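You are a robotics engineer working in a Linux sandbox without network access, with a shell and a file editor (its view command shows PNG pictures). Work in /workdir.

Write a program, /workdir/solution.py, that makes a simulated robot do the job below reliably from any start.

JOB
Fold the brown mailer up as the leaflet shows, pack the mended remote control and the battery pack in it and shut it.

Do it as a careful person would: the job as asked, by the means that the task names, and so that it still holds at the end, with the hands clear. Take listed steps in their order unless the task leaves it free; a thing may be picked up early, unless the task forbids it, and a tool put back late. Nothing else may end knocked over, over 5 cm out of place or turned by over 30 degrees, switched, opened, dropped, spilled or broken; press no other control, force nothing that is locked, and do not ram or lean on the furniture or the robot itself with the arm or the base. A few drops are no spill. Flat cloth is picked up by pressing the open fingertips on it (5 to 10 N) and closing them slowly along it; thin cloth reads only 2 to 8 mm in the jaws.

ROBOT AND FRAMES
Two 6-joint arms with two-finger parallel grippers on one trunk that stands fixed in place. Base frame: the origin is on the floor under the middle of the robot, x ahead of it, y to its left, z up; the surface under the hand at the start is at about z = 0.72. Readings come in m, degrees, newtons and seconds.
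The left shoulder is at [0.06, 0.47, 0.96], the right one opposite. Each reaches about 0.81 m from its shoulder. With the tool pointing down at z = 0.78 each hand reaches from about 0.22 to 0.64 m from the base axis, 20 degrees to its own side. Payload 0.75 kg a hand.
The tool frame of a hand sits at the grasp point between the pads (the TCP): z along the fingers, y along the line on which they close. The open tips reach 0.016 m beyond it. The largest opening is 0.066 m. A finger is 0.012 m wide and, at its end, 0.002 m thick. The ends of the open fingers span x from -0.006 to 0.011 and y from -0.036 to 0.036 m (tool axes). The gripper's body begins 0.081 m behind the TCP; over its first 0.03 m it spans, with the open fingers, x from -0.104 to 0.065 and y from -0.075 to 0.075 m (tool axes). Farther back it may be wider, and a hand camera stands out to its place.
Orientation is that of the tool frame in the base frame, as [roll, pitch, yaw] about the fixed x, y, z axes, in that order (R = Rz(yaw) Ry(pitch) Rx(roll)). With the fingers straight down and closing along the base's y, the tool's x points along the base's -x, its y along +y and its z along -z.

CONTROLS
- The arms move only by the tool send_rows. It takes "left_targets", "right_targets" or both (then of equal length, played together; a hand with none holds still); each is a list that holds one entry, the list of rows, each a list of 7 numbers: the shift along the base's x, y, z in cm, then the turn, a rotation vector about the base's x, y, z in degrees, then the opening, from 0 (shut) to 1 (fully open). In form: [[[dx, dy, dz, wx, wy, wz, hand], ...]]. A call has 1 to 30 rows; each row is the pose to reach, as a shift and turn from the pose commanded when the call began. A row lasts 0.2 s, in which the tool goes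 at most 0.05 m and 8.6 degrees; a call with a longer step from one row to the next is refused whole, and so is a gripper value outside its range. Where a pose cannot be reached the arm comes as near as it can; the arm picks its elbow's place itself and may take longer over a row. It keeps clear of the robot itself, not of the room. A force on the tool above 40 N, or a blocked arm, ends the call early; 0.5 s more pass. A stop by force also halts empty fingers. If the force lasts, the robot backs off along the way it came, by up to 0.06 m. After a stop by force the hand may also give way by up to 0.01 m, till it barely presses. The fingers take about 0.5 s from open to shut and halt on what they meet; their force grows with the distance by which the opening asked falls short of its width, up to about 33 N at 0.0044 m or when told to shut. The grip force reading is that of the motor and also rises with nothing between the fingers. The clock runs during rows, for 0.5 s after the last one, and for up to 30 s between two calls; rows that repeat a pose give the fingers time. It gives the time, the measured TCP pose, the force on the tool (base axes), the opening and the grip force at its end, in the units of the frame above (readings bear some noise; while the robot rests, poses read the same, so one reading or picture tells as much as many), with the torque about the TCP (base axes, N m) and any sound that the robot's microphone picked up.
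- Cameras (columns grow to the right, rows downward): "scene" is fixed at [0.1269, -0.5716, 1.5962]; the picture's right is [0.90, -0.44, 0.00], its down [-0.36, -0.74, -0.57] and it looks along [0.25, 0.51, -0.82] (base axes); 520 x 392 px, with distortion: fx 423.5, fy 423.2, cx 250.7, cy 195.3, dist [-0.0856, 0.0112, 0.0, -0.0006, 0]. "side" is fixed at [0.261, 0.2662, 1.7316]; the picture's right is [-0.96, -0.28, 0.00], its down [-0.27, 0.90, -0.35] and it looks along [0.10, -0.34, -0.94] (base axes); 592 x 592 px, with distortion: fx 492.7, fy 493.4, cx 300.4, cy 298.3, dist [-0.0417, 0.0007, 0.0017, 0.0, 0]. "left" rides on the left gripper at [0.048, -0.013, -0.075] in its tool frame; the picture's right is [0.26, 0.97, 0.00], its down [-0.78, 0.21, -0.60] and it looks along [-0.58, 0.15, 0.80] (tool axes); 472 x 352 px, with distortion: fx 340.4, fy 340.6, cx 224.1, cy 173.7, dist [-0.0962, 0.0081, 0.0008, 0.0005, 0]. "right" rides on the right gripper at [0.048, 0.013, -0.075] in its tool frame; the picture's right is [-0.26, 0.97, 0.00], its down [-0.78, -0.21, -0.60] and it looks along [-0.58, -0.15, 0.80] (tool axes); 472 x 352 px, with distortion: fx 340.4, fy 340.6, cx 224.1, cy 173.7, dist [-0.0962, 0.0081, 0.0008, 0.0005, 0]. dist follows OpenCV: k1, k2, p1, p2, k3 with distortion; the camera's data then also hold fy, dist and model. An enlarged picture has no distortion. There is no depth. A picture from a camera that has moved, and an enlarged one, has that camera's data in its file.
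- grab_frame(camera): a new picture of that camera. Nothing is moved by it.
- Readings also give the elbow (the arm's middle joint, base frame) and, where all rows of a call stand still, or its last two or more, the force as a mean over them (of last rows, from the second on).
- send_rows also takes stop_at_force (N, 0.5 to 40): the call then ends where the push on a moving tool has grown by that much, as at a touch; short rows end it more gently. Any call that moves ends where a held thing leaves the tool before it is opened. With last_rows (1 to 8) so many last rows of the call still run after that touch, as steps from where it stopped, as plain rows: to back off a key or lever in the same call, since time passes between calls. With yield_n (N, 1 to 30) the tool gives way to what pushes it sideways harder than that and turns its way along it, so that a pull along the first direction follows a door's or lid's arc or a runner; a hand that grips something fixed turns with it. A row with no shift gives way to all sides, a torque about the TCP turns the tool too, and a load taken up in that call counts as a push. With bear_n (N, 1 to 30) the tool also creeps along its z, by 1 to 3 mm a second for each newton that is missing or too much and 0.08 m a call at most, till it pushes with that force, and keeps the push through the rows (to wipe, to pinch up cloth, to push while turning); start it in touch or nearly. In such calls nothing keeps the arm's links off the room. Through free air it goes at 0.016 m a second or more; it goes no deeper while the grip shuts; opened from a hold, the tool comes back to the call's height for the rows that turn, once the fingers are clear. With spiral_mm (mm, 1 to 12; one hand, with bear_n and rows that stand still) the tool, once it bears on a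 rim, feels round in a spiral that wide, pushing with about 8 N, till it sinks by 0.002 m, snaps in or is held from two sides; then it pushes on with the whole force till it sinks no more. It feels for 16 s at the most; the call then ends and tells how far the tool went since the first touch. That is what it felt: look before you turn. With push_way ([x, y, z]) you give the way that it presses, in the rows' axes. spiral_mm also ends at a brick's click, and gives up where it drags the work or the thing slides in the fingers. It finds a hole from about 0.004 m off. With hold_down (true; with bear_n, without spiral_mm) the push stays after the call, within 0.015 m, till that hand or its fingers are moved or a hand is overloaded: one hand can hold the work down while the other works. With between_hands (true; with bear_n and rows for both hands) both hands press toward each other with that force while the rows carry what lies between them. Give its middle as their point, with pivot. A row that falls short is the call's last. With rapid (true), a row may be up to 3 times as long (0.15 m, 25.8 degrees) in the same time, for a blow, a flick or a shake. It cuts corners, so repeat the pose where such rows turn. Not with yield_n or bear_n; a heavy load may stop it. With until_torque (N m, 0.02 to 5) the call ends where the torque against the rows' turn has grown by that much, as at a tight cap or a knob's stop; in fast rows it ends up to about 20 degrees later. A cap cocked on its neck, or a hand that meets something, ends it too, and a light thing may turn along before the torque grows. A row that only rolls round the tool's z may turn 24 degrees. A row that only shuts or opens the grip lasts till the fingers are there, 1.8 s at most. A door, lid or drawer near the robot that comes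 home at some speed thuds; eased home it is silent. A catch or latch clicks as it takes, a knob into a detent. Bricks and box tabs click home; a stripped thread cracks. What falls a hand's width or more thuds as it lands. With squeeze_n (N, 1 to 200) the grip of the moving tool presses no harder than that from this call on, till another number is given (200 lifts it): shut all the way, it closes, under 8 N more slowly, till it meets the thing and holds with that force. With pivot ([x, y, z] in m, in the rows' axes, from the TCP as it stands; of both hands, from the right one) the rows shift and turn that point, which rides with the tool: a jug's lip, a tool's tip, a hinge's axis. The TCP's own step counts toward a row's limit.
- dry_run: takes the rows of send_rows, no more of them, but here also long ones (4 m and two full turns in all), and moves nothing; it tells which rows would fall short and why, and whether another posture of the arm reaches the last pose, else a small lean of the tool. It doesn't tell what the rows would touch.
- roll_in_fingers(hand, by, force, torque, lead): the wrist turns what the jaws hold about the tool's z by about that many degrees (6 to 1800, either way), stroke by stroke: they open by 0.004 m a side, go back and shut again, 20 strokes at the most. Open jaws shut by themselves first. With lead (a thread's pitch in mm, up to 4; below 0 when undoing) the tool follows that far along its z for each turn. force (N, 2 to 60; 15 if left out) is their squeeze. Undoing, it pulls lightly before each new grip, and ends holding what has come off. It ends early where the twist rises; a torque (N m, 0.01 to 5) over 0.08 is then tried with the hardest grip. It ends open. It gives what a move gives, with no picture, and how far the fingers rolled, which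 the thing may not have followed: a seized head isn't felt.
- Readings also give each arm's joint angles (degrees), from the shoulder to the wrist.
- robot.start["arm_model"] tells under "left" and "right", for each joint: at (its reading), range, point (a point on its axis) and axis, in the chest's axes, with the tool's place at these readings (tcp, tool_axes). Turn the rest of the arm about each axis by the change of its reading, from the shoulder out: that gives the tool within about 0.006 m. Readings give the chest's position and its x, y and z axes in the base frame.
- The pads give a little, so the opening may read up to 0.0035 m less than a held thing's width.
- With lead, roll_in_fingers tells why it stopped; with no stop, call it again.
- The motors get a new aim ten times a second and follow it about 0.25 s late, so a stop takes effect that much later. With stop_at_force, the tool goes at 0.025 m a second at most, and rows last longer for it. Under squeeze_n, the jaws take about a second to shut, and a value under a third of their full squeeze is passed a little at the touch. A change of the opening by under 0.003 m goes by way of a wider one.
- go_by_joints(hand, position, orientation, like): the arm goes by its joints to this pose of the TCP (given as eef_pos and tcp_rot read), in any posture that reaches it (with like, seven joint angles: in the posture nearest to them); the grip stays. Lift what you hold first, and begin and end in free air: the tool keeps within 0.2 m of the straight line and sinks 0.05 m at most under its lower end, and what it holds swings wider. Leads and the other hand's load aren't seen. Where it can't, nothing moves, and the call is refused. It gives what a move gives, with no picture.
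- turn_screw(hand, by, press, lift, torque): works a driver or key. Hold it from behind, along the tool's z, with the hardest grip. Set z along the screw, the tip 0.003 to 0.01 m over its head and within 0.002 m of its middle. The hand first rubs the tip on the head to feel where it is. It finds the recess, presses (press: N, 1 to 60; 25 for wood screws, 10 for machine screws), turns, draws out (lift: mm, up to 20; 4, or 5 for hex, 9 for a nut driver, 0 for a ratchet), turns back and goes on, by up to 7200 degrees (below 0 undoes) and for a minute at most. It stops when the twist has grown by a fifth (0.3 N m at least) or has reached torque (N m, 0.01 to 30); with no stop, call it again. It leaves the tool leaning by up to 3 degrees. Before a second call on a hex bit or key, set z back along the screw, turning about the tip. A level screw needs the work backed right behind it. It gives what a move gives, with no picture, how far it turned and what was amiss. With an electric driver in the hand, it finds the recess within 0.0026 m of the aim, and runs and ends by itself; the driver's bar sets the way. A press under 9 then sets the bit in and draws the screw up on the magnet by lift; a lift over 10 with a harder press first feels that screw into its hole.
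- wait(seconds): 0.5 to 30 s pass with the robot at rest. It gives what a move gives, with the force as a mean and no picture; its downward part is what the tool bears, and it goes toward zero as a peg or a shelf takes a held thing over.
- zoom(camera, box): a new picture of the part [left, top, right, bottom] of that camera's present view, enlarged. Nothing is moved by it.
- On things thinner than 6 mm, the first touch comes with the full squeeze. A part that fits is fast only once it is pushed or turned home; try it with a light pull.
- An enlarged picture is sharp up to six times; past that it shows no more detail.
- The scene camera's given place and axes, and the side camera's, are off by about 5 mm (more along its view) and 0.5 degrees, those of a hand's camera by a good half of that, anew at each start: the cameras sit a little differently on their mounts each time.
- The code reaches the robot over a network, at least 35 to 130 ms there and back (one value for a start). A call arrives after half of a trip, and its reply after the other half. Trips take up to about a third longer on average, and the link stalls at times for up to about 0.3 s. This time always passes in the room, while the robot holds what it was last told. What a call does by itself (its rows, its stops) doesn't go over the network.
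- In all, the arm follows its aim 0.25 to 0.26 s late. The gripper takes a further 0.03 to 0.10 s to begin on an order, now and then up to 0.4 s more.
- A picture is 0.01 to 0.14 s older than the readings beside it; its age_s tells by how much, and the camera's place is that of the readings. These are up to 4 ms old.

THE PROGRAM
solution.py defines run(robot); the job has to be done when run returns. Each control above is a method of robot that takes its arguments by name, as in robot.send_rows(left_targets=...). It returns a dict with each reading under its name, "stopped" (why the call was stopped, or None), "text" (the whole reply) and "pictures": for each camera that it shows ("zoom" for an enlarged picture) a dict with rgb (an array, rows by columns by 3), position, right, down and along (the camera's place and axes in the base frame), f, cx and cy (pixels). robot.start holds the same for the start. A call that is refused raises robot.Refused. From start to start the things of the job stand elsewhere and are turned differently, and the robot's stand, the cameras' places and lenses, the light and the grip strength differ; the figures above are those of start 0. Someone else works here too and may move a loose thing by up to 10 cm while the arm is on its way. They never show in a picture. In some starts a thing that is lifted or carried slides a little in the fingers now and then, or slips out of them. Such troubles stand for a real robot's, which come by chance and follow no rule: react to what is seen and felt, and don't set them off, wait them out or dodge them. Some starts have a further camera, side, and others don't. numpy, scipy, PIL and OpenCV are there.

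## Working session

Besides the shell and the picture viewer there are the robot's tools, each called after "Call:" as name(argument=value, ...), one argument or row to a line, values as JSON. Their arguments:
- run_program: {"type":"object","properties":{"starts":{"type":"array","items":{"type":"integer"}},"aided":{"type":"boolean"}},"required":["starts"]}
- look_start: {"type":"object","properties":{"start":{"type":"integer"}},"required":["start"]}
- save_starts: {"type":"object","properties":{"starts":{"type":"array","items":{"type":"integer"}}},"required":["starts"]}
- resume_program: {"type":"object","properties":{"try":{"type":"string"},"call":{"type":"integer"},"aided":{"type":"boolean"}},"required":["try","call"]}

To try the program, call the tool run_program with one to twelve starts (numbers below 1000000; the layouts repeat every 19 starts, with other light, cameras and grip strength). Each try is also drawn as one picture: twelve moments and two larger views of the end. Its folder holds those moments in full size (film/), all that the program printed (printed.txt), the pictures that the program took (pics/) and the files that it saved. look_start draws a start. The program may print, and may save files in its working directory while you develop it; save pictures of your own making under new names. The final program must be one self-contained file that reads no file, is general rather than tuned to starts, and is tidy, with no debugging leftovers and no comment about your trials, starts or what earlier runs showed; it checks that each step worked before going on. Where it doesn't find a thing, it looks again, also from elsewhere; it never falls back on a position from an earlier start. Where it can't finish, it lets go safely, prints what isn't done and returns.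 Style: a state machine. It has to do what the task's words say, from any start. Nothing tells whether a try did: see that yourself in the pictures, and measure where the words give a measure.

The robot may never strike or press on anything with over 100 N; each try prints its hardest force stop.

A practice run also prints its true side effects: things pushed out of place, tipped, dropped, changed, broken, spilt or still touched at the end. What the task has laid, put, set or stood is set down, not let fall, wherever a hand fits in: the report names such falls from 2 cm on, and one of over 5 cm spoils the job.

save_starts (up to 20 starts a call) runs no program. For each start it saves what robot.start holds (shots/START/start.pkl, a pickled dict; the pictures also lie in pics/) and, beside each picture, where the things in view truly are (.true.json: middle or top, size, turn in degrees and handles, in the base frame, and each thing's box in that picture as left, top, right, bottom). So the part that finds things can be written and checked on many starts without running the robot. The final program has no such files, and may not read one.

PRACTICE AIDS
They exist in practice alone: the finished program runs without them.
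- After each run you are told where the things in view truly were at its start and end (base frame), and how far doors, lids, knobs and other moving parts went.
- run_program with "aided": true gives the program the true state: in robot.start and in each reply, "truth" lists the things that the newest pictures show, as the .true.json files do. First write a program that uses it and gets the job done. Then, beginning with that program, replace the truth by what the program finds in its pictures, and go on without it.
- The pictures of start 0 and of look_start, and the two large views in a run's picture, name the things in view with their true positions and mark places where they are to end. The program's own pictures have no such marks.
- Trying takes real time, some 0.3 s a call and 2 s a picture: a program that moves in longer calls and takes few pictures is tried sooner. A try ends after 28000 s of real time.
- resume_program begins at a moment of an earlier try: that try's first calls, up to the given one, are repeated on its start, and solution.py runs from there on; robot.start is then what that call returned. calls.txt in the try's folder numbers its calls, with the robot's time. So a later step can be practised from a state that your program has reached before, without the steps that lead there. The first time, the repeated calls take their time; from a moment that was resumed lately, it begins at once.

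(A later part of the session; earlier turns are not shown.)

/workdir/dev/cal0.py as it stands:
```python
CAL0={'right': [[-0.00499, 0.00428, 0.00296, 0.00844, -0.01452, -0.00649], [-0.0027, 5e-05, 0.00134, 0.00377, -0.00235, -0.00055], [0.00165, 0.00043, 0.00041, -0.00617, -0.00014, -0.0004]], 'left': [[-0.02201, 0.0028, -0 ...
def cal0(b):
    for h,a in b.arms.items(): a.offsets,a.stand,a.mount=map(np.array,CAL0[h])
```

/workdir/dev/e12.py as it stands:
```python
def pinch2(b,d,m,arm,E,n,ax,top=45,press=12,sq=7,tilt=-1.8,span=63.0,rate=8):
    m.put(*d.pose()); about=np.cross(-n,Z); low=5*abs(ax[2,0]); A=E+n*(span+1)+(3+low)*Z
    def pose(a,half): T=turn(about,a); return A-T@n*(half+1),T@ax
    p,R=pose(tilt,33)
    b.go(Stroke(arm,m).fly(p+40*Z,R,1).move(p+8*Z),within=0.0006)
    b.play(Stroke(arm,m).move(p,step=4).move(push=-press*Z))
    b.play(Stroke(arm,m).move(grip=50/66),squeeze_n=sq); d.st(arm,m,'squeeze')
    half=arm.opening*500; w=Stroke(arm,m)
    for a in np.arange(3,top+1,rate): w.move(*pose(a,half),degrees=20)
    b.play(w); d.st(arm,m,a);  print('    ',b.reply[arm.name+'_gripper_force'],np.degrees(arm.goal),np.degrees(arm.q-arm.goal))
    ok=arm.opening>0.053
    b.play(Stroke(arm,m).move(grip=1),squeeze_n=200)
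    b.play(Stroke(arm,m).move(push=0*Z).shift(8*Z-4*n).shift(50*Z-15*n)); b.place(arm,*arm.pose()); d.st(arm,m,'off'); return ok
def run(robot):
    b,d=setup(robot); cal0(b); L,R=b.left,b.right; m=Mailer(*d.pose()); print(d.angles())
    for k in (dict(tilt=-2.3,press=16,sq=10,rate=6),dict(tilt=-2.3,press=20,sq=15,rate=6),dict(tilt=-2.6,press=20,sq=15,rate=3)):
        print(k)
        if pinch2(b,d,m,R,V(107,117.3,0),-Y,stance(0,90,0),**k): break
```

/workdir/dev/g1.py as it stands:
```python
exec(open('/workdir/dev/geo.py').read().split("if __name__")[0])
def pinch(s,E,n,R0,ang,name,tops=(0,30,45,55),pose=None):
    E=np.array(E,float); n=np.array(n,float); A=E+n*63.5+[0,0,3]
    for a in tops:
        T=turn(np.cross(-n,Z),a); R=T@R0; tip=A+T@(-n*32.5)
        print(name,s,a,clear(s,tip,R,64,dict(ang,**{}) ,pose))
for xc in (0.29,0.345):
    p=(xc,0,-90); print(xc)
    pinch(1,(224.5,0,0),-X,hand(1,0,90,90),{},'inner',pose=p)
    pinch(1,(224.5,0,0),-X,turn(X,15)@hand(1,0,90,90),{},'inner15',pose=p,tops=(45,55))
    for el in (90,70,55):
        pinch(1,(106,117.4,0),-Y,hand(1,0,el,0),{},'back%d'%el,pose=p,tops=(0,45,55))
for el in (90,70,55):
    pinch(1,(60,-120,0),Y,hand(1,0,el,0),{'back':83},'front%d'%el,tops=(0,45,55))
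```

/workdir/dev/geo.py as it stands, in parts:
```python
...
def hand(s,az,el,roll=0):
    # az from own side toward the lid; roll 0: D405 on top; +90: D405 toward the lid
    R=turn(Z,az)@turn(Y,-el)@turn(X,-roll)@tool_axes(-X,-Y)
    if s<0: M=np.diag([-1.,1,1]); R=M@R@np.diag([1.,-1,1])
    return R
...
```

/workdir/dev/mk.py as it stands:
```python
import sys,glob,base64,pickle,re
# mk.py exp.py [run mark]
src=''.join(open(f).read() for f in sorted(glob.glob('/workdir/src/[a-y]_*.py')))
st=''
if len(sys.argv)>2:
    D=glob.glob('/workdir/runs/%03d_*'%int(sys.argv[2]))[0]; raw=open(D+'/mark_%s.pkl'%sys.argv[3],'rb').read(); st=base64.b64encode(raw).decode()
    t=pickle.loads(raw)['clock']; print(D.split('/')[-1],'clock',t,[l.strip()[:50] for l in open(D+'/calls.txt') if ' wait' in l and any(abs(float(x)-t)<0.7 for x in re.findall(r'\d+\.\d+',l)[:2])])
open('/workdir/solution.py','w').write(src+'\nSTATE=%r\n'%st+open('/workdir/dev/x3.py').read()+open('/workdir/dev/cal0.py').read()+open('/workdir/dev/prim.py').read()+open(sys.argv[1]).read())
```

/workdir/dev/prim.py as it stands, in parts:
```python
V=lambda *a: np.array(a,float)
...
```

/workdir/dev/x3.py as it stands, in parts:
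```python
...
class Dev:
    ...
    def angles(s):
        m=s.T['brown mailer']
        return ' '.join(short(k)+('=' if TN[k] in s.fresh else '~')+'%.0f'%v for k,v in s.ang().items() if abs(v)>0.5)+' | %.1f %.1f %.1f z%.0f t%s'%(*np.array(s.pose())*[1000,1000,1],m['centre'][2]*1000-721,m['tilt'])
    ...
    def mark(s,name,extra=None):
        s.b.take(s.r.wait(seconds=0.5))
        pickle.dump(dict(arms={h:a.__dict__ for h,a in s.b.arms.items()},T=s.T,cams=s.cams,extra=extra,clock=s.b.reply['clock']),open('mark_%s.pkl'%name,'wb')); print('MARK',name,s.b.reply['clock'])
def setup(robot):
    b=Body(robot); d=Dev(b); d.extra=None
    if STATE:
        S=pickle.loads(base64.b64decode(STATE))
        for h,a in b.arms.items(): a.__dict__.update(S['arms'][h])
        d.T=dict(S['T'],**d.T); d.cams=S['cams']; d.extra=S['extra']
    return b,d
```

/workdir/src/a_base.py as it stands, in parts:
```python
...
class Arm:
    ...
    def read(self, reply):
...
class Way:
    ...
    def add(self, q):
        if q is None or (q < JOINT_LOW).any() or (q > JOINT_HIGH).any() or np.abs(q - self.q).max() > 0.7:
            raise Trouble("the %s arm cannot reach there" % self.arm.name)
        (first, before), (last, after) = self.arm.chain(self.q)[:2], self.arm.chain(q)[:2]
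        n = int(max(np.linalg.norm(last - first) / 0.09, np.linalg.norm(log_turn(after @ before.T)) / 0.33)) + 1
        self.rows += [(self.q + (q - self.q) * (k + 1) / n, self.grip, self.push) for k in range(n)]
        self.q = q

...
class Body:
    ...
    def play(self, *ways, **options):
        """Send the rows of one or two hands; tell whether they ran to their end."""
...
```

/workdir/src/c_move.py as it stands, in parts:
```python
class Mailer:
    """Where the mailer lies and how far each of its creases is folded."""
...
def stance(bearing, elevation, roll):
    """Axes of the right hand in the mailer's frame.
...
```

Call:
resume_program(
  try="016_start0",
  call=19,
  aided=true,
)

```text
start 0: the program ran to its end; ended at 83 s after 30 calls; force stops 0; side effects: none; picture: runs/019_start0/film.png
truly, at the start (base frame, m): brown mailer middle [0.339, 0.045, 0.721], turned -97.0 degrees; mended remote control middle [0.27, -0.321, 0.728], turned -86.0 degrees; brown mailer inside top [0.343, 0.044, 0.723], turned -97.0 degrees; battery pack middle [0.475, -0.362, 0.728], turned -88.0 degrees; brown mailer back wall middle [0.428, 0.034, 0.721], turned to -0.0 degrees (shut 90.0, open 0.0); brown mailer front wall middle [0.25, 0.055, 0.721], turned to 0.0 degrees (shut 90.0, open 0.0); brown mailer left outer wall middle [0.354, 0.173, 0.721], turned to -0.0 degrees (shut 90.0, open 0.0); brown mailer right outer wall middle [0.324, -0.083, 0.721], turned to -0.0 degrees (shut 90.0, open 0.0); brown mailer left back ear middle [0.441, 0.155, 0.721], turned to 0.0 degrees (shut 90.0, open 0.0); brown mailer right back ear middle [0.412, -0.086, 0.721], turned to 0.0 degrees (shut 90.0, open 0.0); brown mailer left front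 ear middle [0.265, 0.175, 0.721], turned to -0.0 degrees (shut 90.0, open 0.0); brown mailer left wall top middle [0.358, 0.206, 0.721], turned to 0.0 degrees (shut 90.0, open 0.0); brown mailer right front ear middle [0.237, -0.065, 0.721], turned to -0.0 degrees (shut 90.0, open 0.0); brown mailer lid middle [0.515, 0.024, 0.721], turned to -0.0 degrees (shut 90.0, open 0.0); brown mailer right wall top middle [0.32, -0.117, 0.721], turned to 0.0 degrees (shut 90.0, open 0.0); brown mailer right inner wall middle [0.316, -0.15, 0.721], turned to 0.0 degrees (shut 90.0, open 0.0)
truly, at the end (base frame, m): brown mailer middle [0.357, -0.002, 0.722], turned -95.0 degrees; mended remote control middle [0.27, -0.321, 0.728], turned -86.0 degrees; brown mailer inside top [0.361, -0.002, 0.723], turned -95.0 degrees; battery pack middle [0.475, -0.362, 0.728], turned -88.0 degrees; brown mailer right back ear middle [0.436, -0.129, 0.725], turned to 0.2 degrees (shut 90.0, open 0.0); brown mailer right lid wing middle [0.526, -0.125, 0.736], turned to 0.2 degrees (shut 90.0, open 0.0); brown mailer right outer wall middle [0.347, -0.13, 0.722], turned to 0.0 degrees (shut 90.0, open 0.0); brown mailer back wall middle [0.447, -0.009, 0.725], turned to 7.1 degrees (shut 90.0, open 0.0); brown mailer right wall top middle [0.345, -0.164, 0.722], turned to 0.5 degrees (shut 90.0, open 0.0); brown mailer right inner wall middle [0.342, -0.197, 0.722], turned to -0.1 degrees (shut 90.0, open 0.0); brown mailer lid middle [0.534, -0.015, 0.736], turned to -0.3 degrees (shut 90.0, open 0.0); brown mailer right front ear middle [0.26, -0.115, 0.723], turned to 1.1 degrees (shut 90.0, open 0.0); brown mailer left inner wall middle [0.373, 0.194, 0.722], turned to 0.0 degrees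 (shut 90.0, open 0.0); brown mailer tuck flap middle [0.617, -0.022, 0.745], turned to 0.1 degrees (shut 90.0, open 0.0); brown mailer left wall top middle [0.37, 0.161, 0.722], turned to 0.9 degrees (shut 90.0, open 0.0); brown mailer front wall middle [0.268, 0.005, 0.722], turned to 0.3 degrees (shut 90.0, open 0.0)
truly, parts that move: brown mailer back wall turns from 90 (shut) to 0 (open) degrees: -0 at the start, -0 to 7.1 on the way, 7.1 at the end; brown mailer front wall turns from 90 (shut) to 0 (open) degrees: 0 at the start, 0 to 0.3 on the way, 0.3 at the end; brown mailer left outer wall turns from 90 (shut) to 0 (open) degrees: -0 at the start, -0 to -0 on the way, -0 at the end; brown mailer right outer wall turns from 90 (shut) to 0 (open) degrees: -0 at the start, -0 to 0.3 on the way, 0 at the end; brown mailer left back ear turns from 90 (shut) to 0 (open) degrees: 0 at the start, 0 to 0.2 on the way, 0.2 at the end; brown mailer right back ear turns from 90 (shut) to 0 (open) degrees: 0 at the start, 0 to 0.3 on the way, 0.2 at the end; brown mailer left front ear turns from 90 (shut) to 0 (open) degrees: -0 at the start, -0 to -0 on the way, -0 at the end; brown mailer left wall top turns from 90 (shut) to 0 (open) degrees: 0 at the start, 0 to 1 on the way, 0.9 at the end
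Lt=1 | 353.8 -0.7 -87.2 z1 t0
{'tilt': -2.3, 'press': 16, 'sq': 10, 'rate': 6}
squeeze r tip [108.1  87.9   1.7] miss [1.1 0.6 0.1] F [-0.5  0.3 23.3] op 61.1 | Lt=1 | 355.4 -0.4 -87.3 z1 t0
45 r tip [110.5  71.4  21.3] miss [ 3.5 -4.2 -4. ] F [-2.   1.5 19.6] op 48.2 | lid=-1 Lt=1 | 356.3 -1.3 -89.4 z1 t0
     0.0 [ 58.4  43.  100.6 -81.4  36.9  34.8] [-0.1 -0.2  0.7  0.9 -0.6  1. ]
   TEXT right hand out of reach, approached as far as the arm can: row 1 (row 1: the arm can't take that pose from this posture; short by 0.0 m and 5.0 degrees)
stopped: out of reach
off r tip [120.9  79.3  56.9] miss [0. 0. 0.] F [-1.  -0.6  1.2] op 66.0 | lid=-1 Rt=1 Lt=1 | 356.1 -1.0 -89.4 z1 t0
{'tilt': -2.3, 'press': 20, 'sq': 15, 'rate': 6}
squeeze r tip [108.3  85.2   1.6] miss [ 1.3 -2.   0. ] F [ 1.7  0.2 27.6] op 62.5 | lid=-1 Lt=1 | 356.2 -0.9 -89.4 z1 t0
45 r tip [109.7  71.9  20.8] miss [ 2.7 -4.2 -5. ] F [-1.3  2.3 23. ] op 47.5 | back=1 lid=-1 Rfe=1 Lt=1 | 358.0 0.3 -91.7 z1 t0
     0.0 [ 58.7  43.1 100.2 -79.4  38.4  34.8] [-0.3 -0.2  0.4  2.1 -1.2  0.3]
off r tip [106.6  93.   77.2] miss [0. 0. 0.] F [-0.4  0.2  1.7] op 65.4 | back=1 lid=-1 Rfe=1 Lt=1 | 357.9 0.2 -91.6 z1 t0
{'tilt': -2.6, 'press': 20, 'sq': 15, 'rate': 3}
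squeeze r tip [107.4  87.5   1.6] miss [0.4 0.2 0.1] F [ 0.3 -1.2 27.1] op 62.3 | back=1 lid=-1 Rfe=1 Lt=1 | 359.8 0.3 -91.6 z1 t0
45 r tip [113.4  72.6  20.2] miss [ 6.4 -3.4 -5.6] F [-3.6  3.8 22.4] op 46.7 | back=7 Rfe=1 Lt=1 | 358.0 -1.7 -94.5 z4 t3
     0.1 [ 59.3  43.4  99.6 -77.1  40.1  34.8] [-0.5 -0.2  0.6  2.4 -1.   0.1]
off r tip [109.4  89.9  76.1] miss [0. 0. 0.] F [-0.2 -0.9  0.8] op 65.9 | back=7 Rfe=1 Lt=1 | 357.6 -1.6 -94.5 z1 t0
```

```bash
cd /workdir && python3 - <<'EOF'
s=open('dev/e12.py').read()
s=s[:s.index('def run')]+'''def run(robot):
    b,d=setup(robot); cal0(b); L,R=b.left,b.right; m=Mailer(*d.pose()); print(d.angles())
    for el,k in ((68,dict(tilt=-2.3,press=12,sq=8,rate=5)),(68,dict(tilt=-2.8,press=16,sq=12,rate=5))):
        print(el,k)
        if pinch2(b,d,m,R,V(102,117.5,0),-Y,stance(0,el,0),top=40,**k): break
    d.mark('b')
    for el,k in ((90,dict(tilt=-2.3,press=12,sq=8,rate=5)),(70,dict(tilt=-2.3,press=12,sq=8,rate=5))):
        print(el,k)
        if pinch2(b,d,m,R,V(70,-120,0),Y,stance(0,el,0),top=45,**k): break
'''
s=s.replace("    b.play(w); d.st(arm,m,a);","    n3=len(w.rows); rows=w.rows\n    for i in range(0,n3,3): w.rows=rows[i:i+3]; b.play(w); print('      ',round(arm.opening*1000,1),b.reply[arm.name+'_gripper_force'],d.angles())\n    d.st(arm,m,a);")
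open('dev/e12.py','w').write(s)
EOF
python3 dev/mk.py dev/e12.py 16 a
```

```text
016_start0 clock 26.6 ['19 26.6 s wait']
```

Call:
resume_program(
  try="016_start0",
  call=19,
  aided=true,
)

```text
start 0: the program crashed; ended at 37 s after 6 calls; force stops 0; side effects: post box right back ear is still touched; post box right side is still touched; picture: runs/020_start0/film.png
truly, at the start (base frame, m): brown mailer middle [0.339, 0.045, 0.721], turned -97.0 degrees; mended remote control middle [0.27, -0.321, 0.728], turned -86.0 degrees; brown mailer inside top [0.343, 0.044, 0.723], turned -97.0 degrees; battery pack middle [0.475, -0.362, 0.728], turned -88.0 degrees; brown mailer back wall middle [0.428, 0.034, 0.721], turned to -0.0 degrees (shut 90.0, open 0.0); brown mailer front wall middle [0.25, 0.055, 0.721], turned to 0.0 degrees (shut 90.0, open 0.0); brown mailer left outer wall middle [0.354, 0.173, 0.721], turned to -0.0 degrees (shut 90.0, open 0.0); brown mailer right outer wall middle [0.324, -0.083, 0.721], turned to -0.0 degrees (shut 90.0, open 0.0); brown mailer left back ear middle [0.441, 0.155, 0.721], turned to 0.0 degrees (shut 90.0, open 0.0); brown mailer right back ear middle [0.412, -0.086, 0.721], turned to 0.0 degrees (shut 90.0, open 0.0); brown mailer left front ear middle [0.265, 0.175, 0.721], turned to -0.0 degrees (shut 90.0, open 0.0); brown mailer left wall top middle [0.358, 0.206, 0.721], turned to 0.0 degrees (shut 90.0, open 0.0); brown mailer right front ear middle [0.237, -0.065, 0.721], turned to -0.0 degrees (shut 90.0, open 0.0); brown mailer lid middle [0.515, 0.024, 0.721], turned to -0.0 degrees (shut 90.0, open 0.0); brown mailer right wall top middle [0.32, -0.117, 0.721], turned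 to 0.0 degrees (shut 90.0, open 0.0); brown mailer right inner wall middle [0.316, -0.15, 0.721], turned to 0.0 degrees (shut 90.0, open 0.0)
truly, at the end (base frame, m): brown mailer middle [0.355, -0.001, 0.722], turned -87.0 degrees; mended remote control middle [0.27, -0.321, 0.728], turned -86.0 degrees; brown mailer inside top [0.359, -0.001, 0.723], turned -87.0 degrees; battery pack middle [0.475, -0.362, 0.728], turned -88.0 degrees; brown mailer right back ear middle [0.449, -0.118, 0.722], turned to 0.1 degrees (shut 90.0, open 0.0); brown mailer right outer wall middle [0.362, -0.13, 0.721], turned to -0.0 degrees (shut 90.0, open 0.0); brown mailer right lid wing middle [0.539, -0.101, 0.722], turned to 0.1 degrees (shut 90.0, open 0.0); brown mailer right wall top middle [0.364, -0.164, 0.722], turned to 0.5 degrees (shut 90.0, open 0.0); brown mailer back wall middle [0.444, 0.004, 0.722], turned to 0.0 degrees (shut 90.0, open 0.0); brown mailer right inner wall middle [0.365, -0.197, 0.722], turned to -0.0 degrees (shut 90.0, open 0.0); brown mailer lid middle [0.532, 0.008, 0.722], turned to -0.0 degrees (shut 90.0, open 0.0); brown mailer right front ear middle [0.273, -0.127, 0.722], turned to 0.1 degrees (shut 90.0, open 0.0); brown mailer left inner wall middle [0.344, 0.195, 0.722], turned to 0.0 degrees (shut 90.0, open 0.0); brown mailer tuck flap middle [0.616, 0.013, 0.722], turned to 0.0 degrees (shut 90.0, open 0.0); brown mailer front wall middle [0.266, -0.006, 0.722], turned to 0.2 degrees (shut 90.0, open 0.0); brown mailer left wall top middle [0.346, 0.161, 0.722], turned to 1.0 degrees (shut 90.0, open 0.0)
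truly, parts that move: brown mailer back wall turns from 90 (shut) to 0 (open) degrees: -0 at the start, -0 to -0 on the way, 0 at the end; brown mailer front wall turns from 90 (shut) to 0 (open) degrees: 0 at the start, 0 to 0.2 on the way, 0.2 at the end; brown mailer left outer wall turns from 90 (shut) to 0 (open) degrees: -0 at the start, -0 to -0 on the way, -0 at the end; brown mailer right outer wall turns from 90 (shut) to 0 (open) degrees: -0 at the start, -0 to -0 on the way, -0 at the end; brown mailer left back ear turns from 90 (shut) to 0 (open) degrees: 0 at the start, 0 to 0.2 on the way, 0.2 at the end; brown mailer right back ear turns from 90 (shut) to 0 (open) degrees: 0 at the start, 0 to 0.1 on the way, 0.1 at the end; brown mailer left front ear turns from 90 (shut) to 0 (open) degrees: -0 at the start, -0 to -0 on the way, -0 at the end; brown mailer left wall top turns from 90 (shut) to 0 (open) degrees: 0 at the start, 0 to 1 on the way, 1 at the end
Lt=1 | 353.8 -0.7 -87.2 z1 t0
68 {'tilt': -2.3, 'press': 12, 'sq': 8, 'rate': 5}
squeeze r tip [102.1  87.    4.1] miss [ 0.1 -0.5  0.6] F [ 2.1 -2.  16.6] op 62.7 | Lt=1 | 355.1 -1.1 -87.0 z1 t0
Traceback (most recent call last):
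  File "solution.py", line 544, in run
    if pinch2(b,d,m,R,V(102,117.5,0),-Y,stance(0,el,0),top=40,**k): break
       ~~~~~~^^^^^^^^^^^^^^^^^^^^^^^^^^^^^^^^^^^^^^^^^^^^^^^^^^^^^
  File "solution.py", line 533, in pinch2
    for a in np.arange(3,top+1,rate): w.move(*pose(a,half),degrees=20)
                                      ~~~~~~^^^^^^^^^^^^^^^^^^^^^^^^^^
  File "solution.py", line 418, in move
    return self.to(*self.world(point, axes), push=push, step=step / 1000, **more)
           ~~~~~~~^^^^^^^^^^^^^^^^^^^^^^^^^^^^^^^^^^^^^^^^^^^^^^^^^^^^^^^^^^^^^^^
  File "solution.py", line 215, in to
    self.add(self.arm.joints_for(self.tip + (tip - self.tip) * s, spin(about * s) @ self.R))
    ~~~~~~~~^^^^^^^^^^^^^^^^^^^^^^^^^^^^^^^^^^^^^^^^^^^^^^^^^^^^^^^^^^^^^^^^^^^^^^^^^^^^^^^^
  File "solution.py", line 199, in add
    raise Trouble("the %s arm cannot reach there" % self.arm.name)
<run_path>.Trouble: the right arm cannot reach there
```

```bash
cd /workdir && sed -i 's/for el,k in ((68,dict(tilt=-2.3,press=12,sq=8,rate=5)),(68,dict(tilt=-2.8,press=16,sq=12,rate=5))):/for el,k in ((74,dict(tilt=-2.5,press=12,sq=8,rate=3)),(110,dict(tilt=-2.5,press=12,sq=8,rate=3))):/; s/V(102,117.5,0),-Y,stance(0,el,0),top=40/V(103 if el<90 else 110,117.3,0),-Y,stance(0,el,0),top=30/' dev/e12.py && sed -i 's/np.abs(q - self.q).max() > 0.7/np.abs(q - self.q).max() > 1.0/' src/a_base.py && python3 - <<'EOF'
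exec(open('/workdir/dev/g1.py').read().split('for xc')[0])
for el in (74,110): pinch(1,(106,117.4,0),-Y,hand(1,0,el,0),{},'back%d'%el,pose=(0.354,0,-87),tops=(0,10,20,30,40))
EOF
python3 dev/mk.py dev/e12.py 16 a
```

```text
back74 1 0 (np.float64(22.043487853570994), {}, array([ 39.,  48.,  80.,  19.,  44., -67.]))
back74 1 10 (np.float64(24.38740882104688), {}, array([ 41.,  43.,  90.,  13.,  30., -63.]))
back74 1 20 (np.float64(11.275224397780326), {}, array([ 44.,  40.,  98.,  -2.,  17., -50.]))
back74 1 30 (np.float64(3.522975330345843), {}, array([ 47.,  38., 104., -61.,   9.,   8.]))
back74 1 40 (np.float64(12.005000537351227), {}, array([  51.,   39.,  109., -116.,   18.,   64.]))
back110 1 0 (np.float64(1.9138568454918519), {}, array([ 49.,  68.,  40., -14.,  87., -41.]))
back110 1 10 (np.float64(9.336921650270288), {}, array([ 52.,  61.,  55., -21.,  75., -32.]))
back110 1 20 (np.float64(13.9052257901667), {}, array([ 55.,  56.,  65., -30.,  67., -21.]))
back110 1 30 (np.float64(16.50993147989621), {}, array([ 58.,  53.,  73., -41.,  62.,  -7.]))
back110 1 40 (np.float64(17.398931102514464), {}, array([ 61.,  53.,  78., -53.,  60.,   7.]))
016_start0 clock 26.6 ['19 26.6 s wait']
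```

```bash
cd /workdir; ls; ls dev src runs
```

```text
dev
pics
runs
shots
solution.py
src
start0
view
dev:
a3.py
a3b.py
a3c.py
a3d.py
a4.py
a5.py
cal0.py
e1.py
e10.py
e11.py
e12.py
e2.py
e3.py
e4.py
e5.py
e6.py
e7.py
e8.py
e9.py
flat.py
g1.py
g2.py
geo.py
geo0.py
kin.py
mk.py
mk.sh
mont.py
prim.py
rect.py
x2.py
x3.py
xlib.py

runs:
002_start2
003_start10
004_start0
005_start0
006_start0
007_start0
008_start0
009_start0
010_start0
011_start0
012_start0
013_start0
014_start0
015_start0
016_start0
017_start0
018_start0
019_start0
020_start0

src:
a_base.py
b_model.py
c_move.py
```

```bash
cd /workdir; cat src/a_base.py src/b_model.py src/c_move.py
```

```text
import numpy as np
import cv2
from scipy.spatial.transform import Rotation

TABLE = 0.72
HANDS = ("left", "right")
X, Y, Z = np.eye(3)


class Trouble(Exception):
    """A step did not work out."""


# ---------------------------------------------------------------- geometry

def unit(v):
    v = np.asarray(v, float)
    return v / np.linalg.norm(v)


def spin(vector):
    """Rotation matrix of a rotation vector in radians."""
    return cv2.Rodrigues(np.asarray(vector, float))[0]


def turn(axis, degrees):
    return spin(np.asarray(axis, float) * np.radians(degrees))


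def log_turn(R):
    return Rotation.from_matrix(R).as_rotvec()


def tool_axes(along, closing):
    """Tool frame with the fingers along one direction, closing along another."""
    z = unit(along)
    y = unit(closing - z * np.dot(closing, z))
    return np.column_stack([np.cross(y, z), y, z])


def rot_z(a):
    c, s = np.cos(a), np.sin(a)
    return np.array([[c, -s, 0], [s, c, 0], [0, 0, 1.0]])


def rot_y(a):
    c, s = np.cos(a), np.sin(a)
    return np.array([[c, 0, s], [0, 1.0, 0], [-s, 0, c]])


def wrap(a):
    return (a + np.pi) % (2 * np.pi) - np.pi


DOWN = tool_axes(-Z, Y)


# ---------------------------------------------------------------- the arms

UPPER_ARM = np.array([0.05955, 0.0, 0.3])
FOREARM, HAND_LENGTH = 0.3, 0.1997
TIP = np.array([0.0025, 0.0, 0.016])        # middle of the fingertips, from the TCP
FULL_OPENING = 0.066
JOINT_LOW = np.radians([-175, -104, 2, -175, -105, -175])
JOINT_HIGH = np.radians([175, 70, 178, 175, 126, 175])
STIFFNESS = np.array([80.0, 280.0, 160.0, 25.0, 60.0, 10.0])        # N m per radian
SAG = np.radians([0, 0.125, 0.115, 0.85, 0.5, 0])                    # per N m of weight
SLACK = np.radians([0.28, 0.17, 0.42, 0.17, 0.15, 0.35])             # friction band
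SLACK_PER_LOAD = np.radians([0, 0.062, 0, 0, 0, 0])


class Arm:
    """One arm: its kinematics, their calibration and its friction."""

    def __init__(self, name, reply):
        self.name = name
        self.side = 1 if name == "left" else -1
        self.signs = np.array([-1, 1, 1, -1, 1, -1]) if name == "left" else np.ones(6)
        self.shoulder = np.array([0.06, 0.47 * self.side, 0.96])
        self.offsets, self.stand, self.mount = np.zeros((3, 6))
        self.leaning = np.zeros(6)      # which way each joint last moved
        self.trim = np.zeros(6)         # correction learnt from the readings
        self.push = np.zeros(3)
        self.grip = 1.0
        self.read(reply)
        self.goal = self.q.copy()
        self.aim = self.chain(self.q)[:2]

    def read(self, reply):
        name = self.name
        rough = np.radians(reply[name + "_joint angles"])[[0, 1, 3, 4, 5, 6]] * self.signs
        self.tcp = np.array(reply[name + "_eef_pos"], float)
        self.axes = Rotation.from_euler("xyz", reply[name + "_tcp_rot"], degrees=True).as_matrix()
        fine = self.solve(self.tcp, self.axes, rough)
        self.q = fine if fine is not None and np.abs(fine - rough).max() < 0.02 else rough
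        self.opening = reply[name + "_opening"]
        self.force = np.array(reply[name + "_wrist_force"], float)

    def chain(self, q):
        """TCP, tool axes, and a point and the axis of each joint."""
        waist = rot_z(q[0])
        upper = waist @ rot_y(q[1])
        fore = upper @ rot_y(q[2])
        rolled = fore @ rot_z(q[3])
        R = rolled @ rot_y(q[4]) @ rot_z(q[5])
        elbow = self.shoulder + upper @ UPPER_ARM
        wrist = elbow + fore[:, 2] * FOREARM
        points = np.array([self.shoulder, self.shoulder, elbow, wrist, wrist, wrist])
        axes = np.array([Z, waist[:, 1], waist[:, 1], fore[:, 2], rolled[:, 1], R[:, 2]])
        return wrist + R[:, 2] * HAND_LENGTH, R, points, axes

    def solve(self, tcp, R, near=None):
        """Joint angles for a TCP pose, or None where it is out of reach."""
        w = tcp - R[:, 2] * HAND_LENGTH - self.shoulder
        upper, kink = np.linalg.norm(UPPER_ARM), np.arctan2(UPPER_ARM[0], UPPER_ARM[2])
        c = (w @ w - upper ** 2 - FOREARM ** 2) / (2 * upper * FOREARM)
        if abs(c) > 1:
            return None
        bend = np.arccos(c)
        lift = np.arctan2(np.hypot(w[0], w[1]), w[2]) - np.arctan2(FOREARM * np.sin(bend), upper + FOREARM * c)
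        waist = np.arctan2(w[1], w[0])
        M = (rot_z(waist) @ rot_y(lift + bend)).T @ R
        q = np.array([waist, lift - kink, bend + kink, np.arctan2(M[1, 2], M[0, 2]),
                      np.arccos(np.clip(M[2, 2], -1, 1)), np.arctan2(M[2, 1], -M[2, 0])])
        if near is not None:
            other = np.r_[q[:3], wrap(q[3] + np.pi), -q[4], wrap(q[5] + np.pi)]
            if np.abs(other - near).sum() < np.abs(q - near).sum():
                return other
        return q

    def pose(self, q=None):
        """True place of the fingertips and true tool axes."""
        tcp, R = self.chain((self.q if q is None else q) + self.offsets)[:2]
        tilt = spin(self.stand[3:])
        return self.shoulder + self.stand[:3] + tilt @ (tcp + R @ TIP - self.shoulder), tilt @ R

    def joints_for(self, tip, R):
        """Readings at which the fingertips truly have this pose, or None."""
        tilt = spin(self.stand[3:]).T
        q = self.solve(self.shoulder + tilt @ (tip - R @ TIP - self.shoulder - self.stand[:3]), tilt @ R)
        return None if q is None else q - self.offsets

    def room(self, tip, R):
        """Degrees left to the nearest joint limit or to the stretched wrist."""
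        q = self.joints_for(tip, R)
        if q is None:
            return -90.0
        return np.degrees(min((q - JOINT_LOW).min(), (JOINT_HIGH - q).min(), q[4] - 0.1, q[2] - 0.35))

    def weight(self, q):
        """Torque of the arm's own weight on each joint."""
        _, R, points, axes = self.chain(q)
        elbow, wrist = points[2], points[3]
        torque = np.zeros(6)
        for mass, centre, n in ((0.97, 0.3 * self.shoulder + 0.7 * elbow, 2), (0.85, 0.6 * elbow + 0.4 * wrist, 3),
                                (0.45, 0.25 * elbow + 0.75 * wrist, 4), (0.72, wrist + R @ [-0.01, 0, 0.1], 6)):
            arm = centre - points[:n]
            torque[:n] += 9.81 * mass * (arm[:, 0] * axes[:n, 1] - arm[:, 1] * axes[:n, 0])
        return torque

    def jacobian(self, q):
        tcp, R, points, axes = self.chain(q)
        return np.cross(axes, tcp + R @ TIP - points).T

    def command(self, q, push):
        """TCP pose to ask for, so that the arm comes to rest at q and pushes with this force."""
        load = self.weight(q)
        self.leaning = np.clip(self.leaning + (q - self.goal) / np.radians(0.15), -1, 1)
        self.goal, self.push = q, push
        self.slack = SLACK + SLACK_PER_LOAD * np.abs(load)
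        return self.chain(q - SAG * load + self.slack * self.leaning + self.trim
                          + self.jacobian(q).T @ push / STIFFNESS)[:2]

    def miss(self):
        """Where the fingertips are, from where they were to go."""
        return self.pose()[0] - self.pose(self.goal)[0]

    def correct(self):
        """Trim the command by what the joints fell short."""
        short = self.goal - self.q
        wrong = np.abs(short) > np.radians([0.07, 0.07, 0.08, 0.25, 0.2, 0.5])
        back = wrong & (short * self.leaning < 0)
        self.leaning = np.where(back, np.sign(short), self.leaning)
        self.trim += np.where(wrong, short, 0) - 0.6 * back * self.slack * np.sign(short)
        self.trim = np.clip(self.trim, -0.025, 0.025)


class Way:
    """Rows for one hand, built piece by piece from where it was last sent."""

    def __init__(self, arm):
        self.arm = arm
        self.q, self.grip, self.push = arm.goal, arm.grip, arm.push
        self.tip, self.R = arm.pose(arm.goal)
        self.rows = []

    def add(self, q):
        if q is None or (q < JOINT_LOW).any() or (q > JOINT_HIGH).any() or np.abs(q - self.q).max() > 1.0:
            raise Trouble("the %s arm cannot reach there" % self.arm.name)
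        (first, before), (last, after) = self.arm.chain(self.q)[:2], self.arm.chain(q)[:2]
        n = int(max(np.linalg.norm(last - first) / 0.09, np.linalg.norm(log_turn(after @ before.T)) / 0.33)) + 1
        self.rows += [(self.q + (q - self.q) * (k + 1) / n, self.grip, self.push) for k in range(n)]
        self.q = q

    def to(self, tip=None, R=None, grip=None, push=None, step=0.025, degrees=6.0):
        """Go straight to a pose of the fingertips."""
        tip = self.tip if tip is None else np.asarray(tip, float)
        R = self.R if R is None else R
        start, end = self.push, self.push if push is None else np.asarray(push, float)
        self.grip = self.grip if grip is None else grip
        about = log_turn(R @ self.R.T)
        n = int(max(np.linalg.norm(tip - self.tip) / step, np.degrees(np.linalg.norm(about)) / degrees) + 0.999) or 1
        for s in np.arange(1, n + 1) / n:
            self.push = start + (end - start) * s
            self.add(self.arm.joints_for(self.tip + (tip - self.tip) * s, spin(about * s) @ self.R))
        self.tip, self.R = tip, R
        return self

    def by(self, shift, **more):
        return self.to(self.tip + shift, **more)

    def stay(self, rows=1):
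        for _ in range(rows):
            self.add(self.q)
        return self

    def swing(self, tip, R, grip=None):
        """Go to a pose through free air, the fingertips straight, the wrist by its joints."""
        tip = np.asarray(tip, float)
        first, last = self.q, self.arm.joints_for(tip, R)
        if last is None:
            raise Trouble("the %s arm cannot reach there" % self.arm.name)
        self.grip = self.grip if grip is None else grip
        n = int(max(np.linalg.norm(tip - self.tip) / 0.06, np.abs(last - first).max() / 0.24) + 2)
        for s in np.arange(1, n + 1) / n:
            s = 0.5 * s + 0.25 * (1 - np.cos(np.pi * s))
            q = first + (last - first) * s
            for _ in range(3):
                error = self.tip + (tip - self.tip) * s - self.arm.pose(q)[0]
                q[:3] += np.linalg.lstsq(self.arm.jacobian(q)[:, :3], error, rcond=1e-2)[0]
            self.add(q)
        self.tip, self.R = tip, R
        return self


class Body:
    """Both arms, and the calls that move them."""

    def __init__(self, robot):
        self.robot = robot
        self.arms = {name: Arm(name, robot.start) for name in HANDS}
        self.left, self.right = self.arms["left"], self.arms["right"]
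        self.reply = robot.start
        self.clicks = 0

    def take(self, reply):
        self.reply = reply
        for arm in self.arms.values():
            arm.read(reply)
        self.clicks += reply["text"].lower().count("click")

    def place(self, arm, tip, R):
        """Go by the joints; after it the commanded pose is known exactly."""
        q = arm.joints_for(np.asarray(tip, float), R)
        tcp, R = arm.chain(q)[:2]
        like = np.insert(np.degrees(q * arm.signs), 2, 0.0)
        self.take(self.robot.go_by_joints(hand=arm.name, position=tcp.tolist(), like=like.tolist(),
                                          orientation=Rotation.from_matrix(R).as_euler("xyz", degrees=True).tolist()))
        arm.aim, arm.goal = (tcp, R), arm.q.copy()

    def play(self, *ways, **options):
        """Send the rows of one or two hands; tell whether they ran to their end."""
        count = max(len(way.rows) for way in ways)
        for way in ways:
            way.stay(count - len(way.rows))
        for first in range(0, count, 30):
            targets, aims, long_rows = {}, {}, False
            for way in ways:
                arm, rows = way.arm, []
                before = arm.aim
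                for q, grip, push in way.rows[first:first + 30]:
                    tcp, R = arm.command(q, push)
                    rows.append([*((tcp - arm.aim[0]) * 100), *np.degrees(log_turn(R @ arm.aim[1].T)), grip])
                    long_rows |= np.linalg.norm(tcp - before[0]) > 0.049
                    long_rows |= np.linalg.norm(log_turn(R @ before[1].T)) > 0.148
                    before, arm.grip = (tcp, R), grip
                targets[arm.name + "_targets"] = [np.array(rows).tolist()]
                aims[arm] = before
            if long_rows:
                targets["rapid"] = True
            self.take(self.robot.send_rows(**targets, **options))
            for arm, aim in aims.items():
                arm.aim = aim
            fell_short = "out of reach" in self.reply["text"]
            if self.reply["stopped"] or fell_short:
                print("stopped:", self.reply["stopped"] or "out of reach")
                for arm in aims:
                    arm.aim, arm.goal, arm.push = (arm.tcp, arm.axes), arm.q.copy(), np.zeros(3)
                    arm.leaning, arm.trim = np.zeros((2, 6))
                return False
        return True

    def settle(self, *arms, within=0.001, tries=3):
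        """Bring hands that stand in free air closely to where they were sent."""
        for _ in range(tries):
            off = [arm for arm in arms if np.linalg.norm(arm.miss()) > within]
            if not off:
                return
            for arm in off:
                arm.correct()
            self.play(*[Way(arm).stay() for arm in off])

    def go(self, *ways, within=0.0015):
        """Play rows that end in free air, and settle there."""
        for way in ways:
            way.arm.trim *= 0.5
        if not self.play(*ways):
            raise Trouble("a hand met something on its way")
        self.settle(*[way.arm for way in ways], within=within)


# ---------------------------------------------------------------- the mailer
# Millimetres in the mailer's frame: x to its right, y toward the lid, z up from the table.

CARD = 3.0
WALL_Y, EAR_X, SIDE_X, TOP_X, INNER_X, RIM_X = 59.0, 95.0, 98.2, 159.4, 166.1, 224.5
LID_Y, WING_X, FLAP_Y = 120.0, 87.0, 234.0


def mirrored(half):
    return half + [(-x, y) for x, y in half[::-1]]


def mailer_panels():
    """Each panel's parent, a point of its crease, its outward direction and its outline when flat."""
    panels = {
        "base": (None, None, None, mirrored([(SIDE_X, -WALL_Y), (SIDE_X, WALL_Y)])),
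        "front": ("base", (0, -WALL_Y), -Y, mirrored(
            [(0.1, -109.5), (5.5, -111), (9.2, -114.5), (10.6, -120), (EAR_X, -120), (EAR_X, -WALL_Y)])),
        "back": ("base", (0, WALL_Y), Y, mirrored([(EAR_X, WALL_Y), (EAR_X, LID_Y)])),
        "lid": ("back", (0, LID_Y), Y, mirrored([(87.5, LID_Y), (87.5, FLAP_Y)])),
        "flap": ("lid", (0, FLAP_Y), Y, mirrored(
            [(82.3, FLAP_Y), (82.3, 267), (80.5, 275), (76, 282), (69, 287), (61, 288.7)]))}
    ear = [(EAR_X, 61.8), (146, 61.8), (149.3, 65.5), (149.3, 102.3), (125, 115.7), (EAR_X, 118.3)]
    wing = [(87.5, 122.5), (95.5, 124), (104, 128), (113, 135), (121.5, 144.5), (130, 156.5), (138.8, 171),
            (138.8, 209.5), (87.5, 227.5)]
    inner = [(INNER_X, -56.3), (RIM_X, -53.3), (RIM_X, -42.5), (227.5, -40), (227.5, -22), (RIM_X, -19.5)]
    inner += [(x, -y) for x, y in inner[::-1]]
    outer = [(SIDE_X, -60.5), (TOP_X, -60.5), (TOP_X, 60.5), (SIDE_X, 60.5)]
    top = [(TOP_X, -56.5), (INNER_X, -56.5), (INNER_X, 56.5), (TOP_X, 56.5)]
    for s in (1, -1):
        for name, parent, x, outline in (
                ("front ear", "front", EAR_X, [(x, -y) for x, y in ear[::-1]]), ("back ear", "back", EAR_X, ear),
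                ("wing", "lid", WING_X, wing), ("outer", "base", SIDE_X, outer),
                ("top", ("outer", s), TOP_X, top), ("inner", ("top", s), INNER_X, inner)):
            panels[name, s] = (parent, (s * x, 0), s * X, [(s * u, v) for u, v in outline[::s]])
    return panels


PANELS = mailer_panels()


def panel_frames(angles):
    """For each panel, the turn and shift that take it from the flat blank to where it is."""
    frames = {"base": (np.eye(3), np.zeros(3))}
    for name, (parent, point, outward, _) in PANELS.items():
        if parent:
            R, t = frames[parent]
            bend, hinge = turn(np.cross(outward, Z), angles.get(name, 0.0)), np.array([*point, CARD / 2])
            frames[name] = (R @ bend, t + R @ (hinge - bend @ hinge))
    return frames


class Mailer:
    """Where the mailer lies and how far each of its creases is folded."""

    def __init__(self, x, y, yaw):
        self.put(x, y, yaw)
        self.angles = {}

    def put(self, x, y, yaw):
        self.origin, self.yaw, self.axes = np.array([x, y, TABLE]), yaw, turn(Z, yaw)

    def at(self, point):
        return self.origin + np.asarray(point, float) @ self.axes.T / 1000

    def within(self, point):
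        return (np.asarray(point, float) - self.origin) @ self.axes * 1000


def stance(bearing, elevation, roll):
    """Axes of the right hand in the mailer's frame.

    The wrist lies at that bearing (0 to the right, 90 toward the lid) and elevation from the fingertips.
    With roll 0 the large camera is on top, with roll 90 toward the lid.
    """
    return turn(Z, bearing) @ turn(Y, -elevation) @ turn(X, -roll) @ tool_axes(-X, -Y)


class Stroke(Way):
    """A way given in the mailer's frame for the right hand; the left hand takes its mirror image."""

    def __init__(self, arm, mailer):
        super().__init__(arm)
        self.mailer = mailer
        self.frame = mailer.axes @ np.diag([-arm.side, 1.0, 1.0])
        self.flip = np.diag([1.0, -arm.side, 1.0])

    def local(self, tip):
        return (tip - self.mailer.origin) @ self.frame * 1000

    def world(self, point, axes):
        tip = self.tip if point is None else self.mailer.origin + self.frame @ point / 1000
        return tip, self.R if axes is None else self.frame @ axes @ self.flip

    def move(self, point=None, axes=None, push=None, step=25.0, **more):
        push = None if push is None else self.frame @ push
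        return self.to(*self.world(point, axes), push=push, step=step / 1000, **more)

    def shift(self, by, **more):
        return self.move(self.local(self.tip) + by, **more)

    def fly(self, point, axes, grip=None):
        return self.swing(*self.world(point, axes), grip)
```

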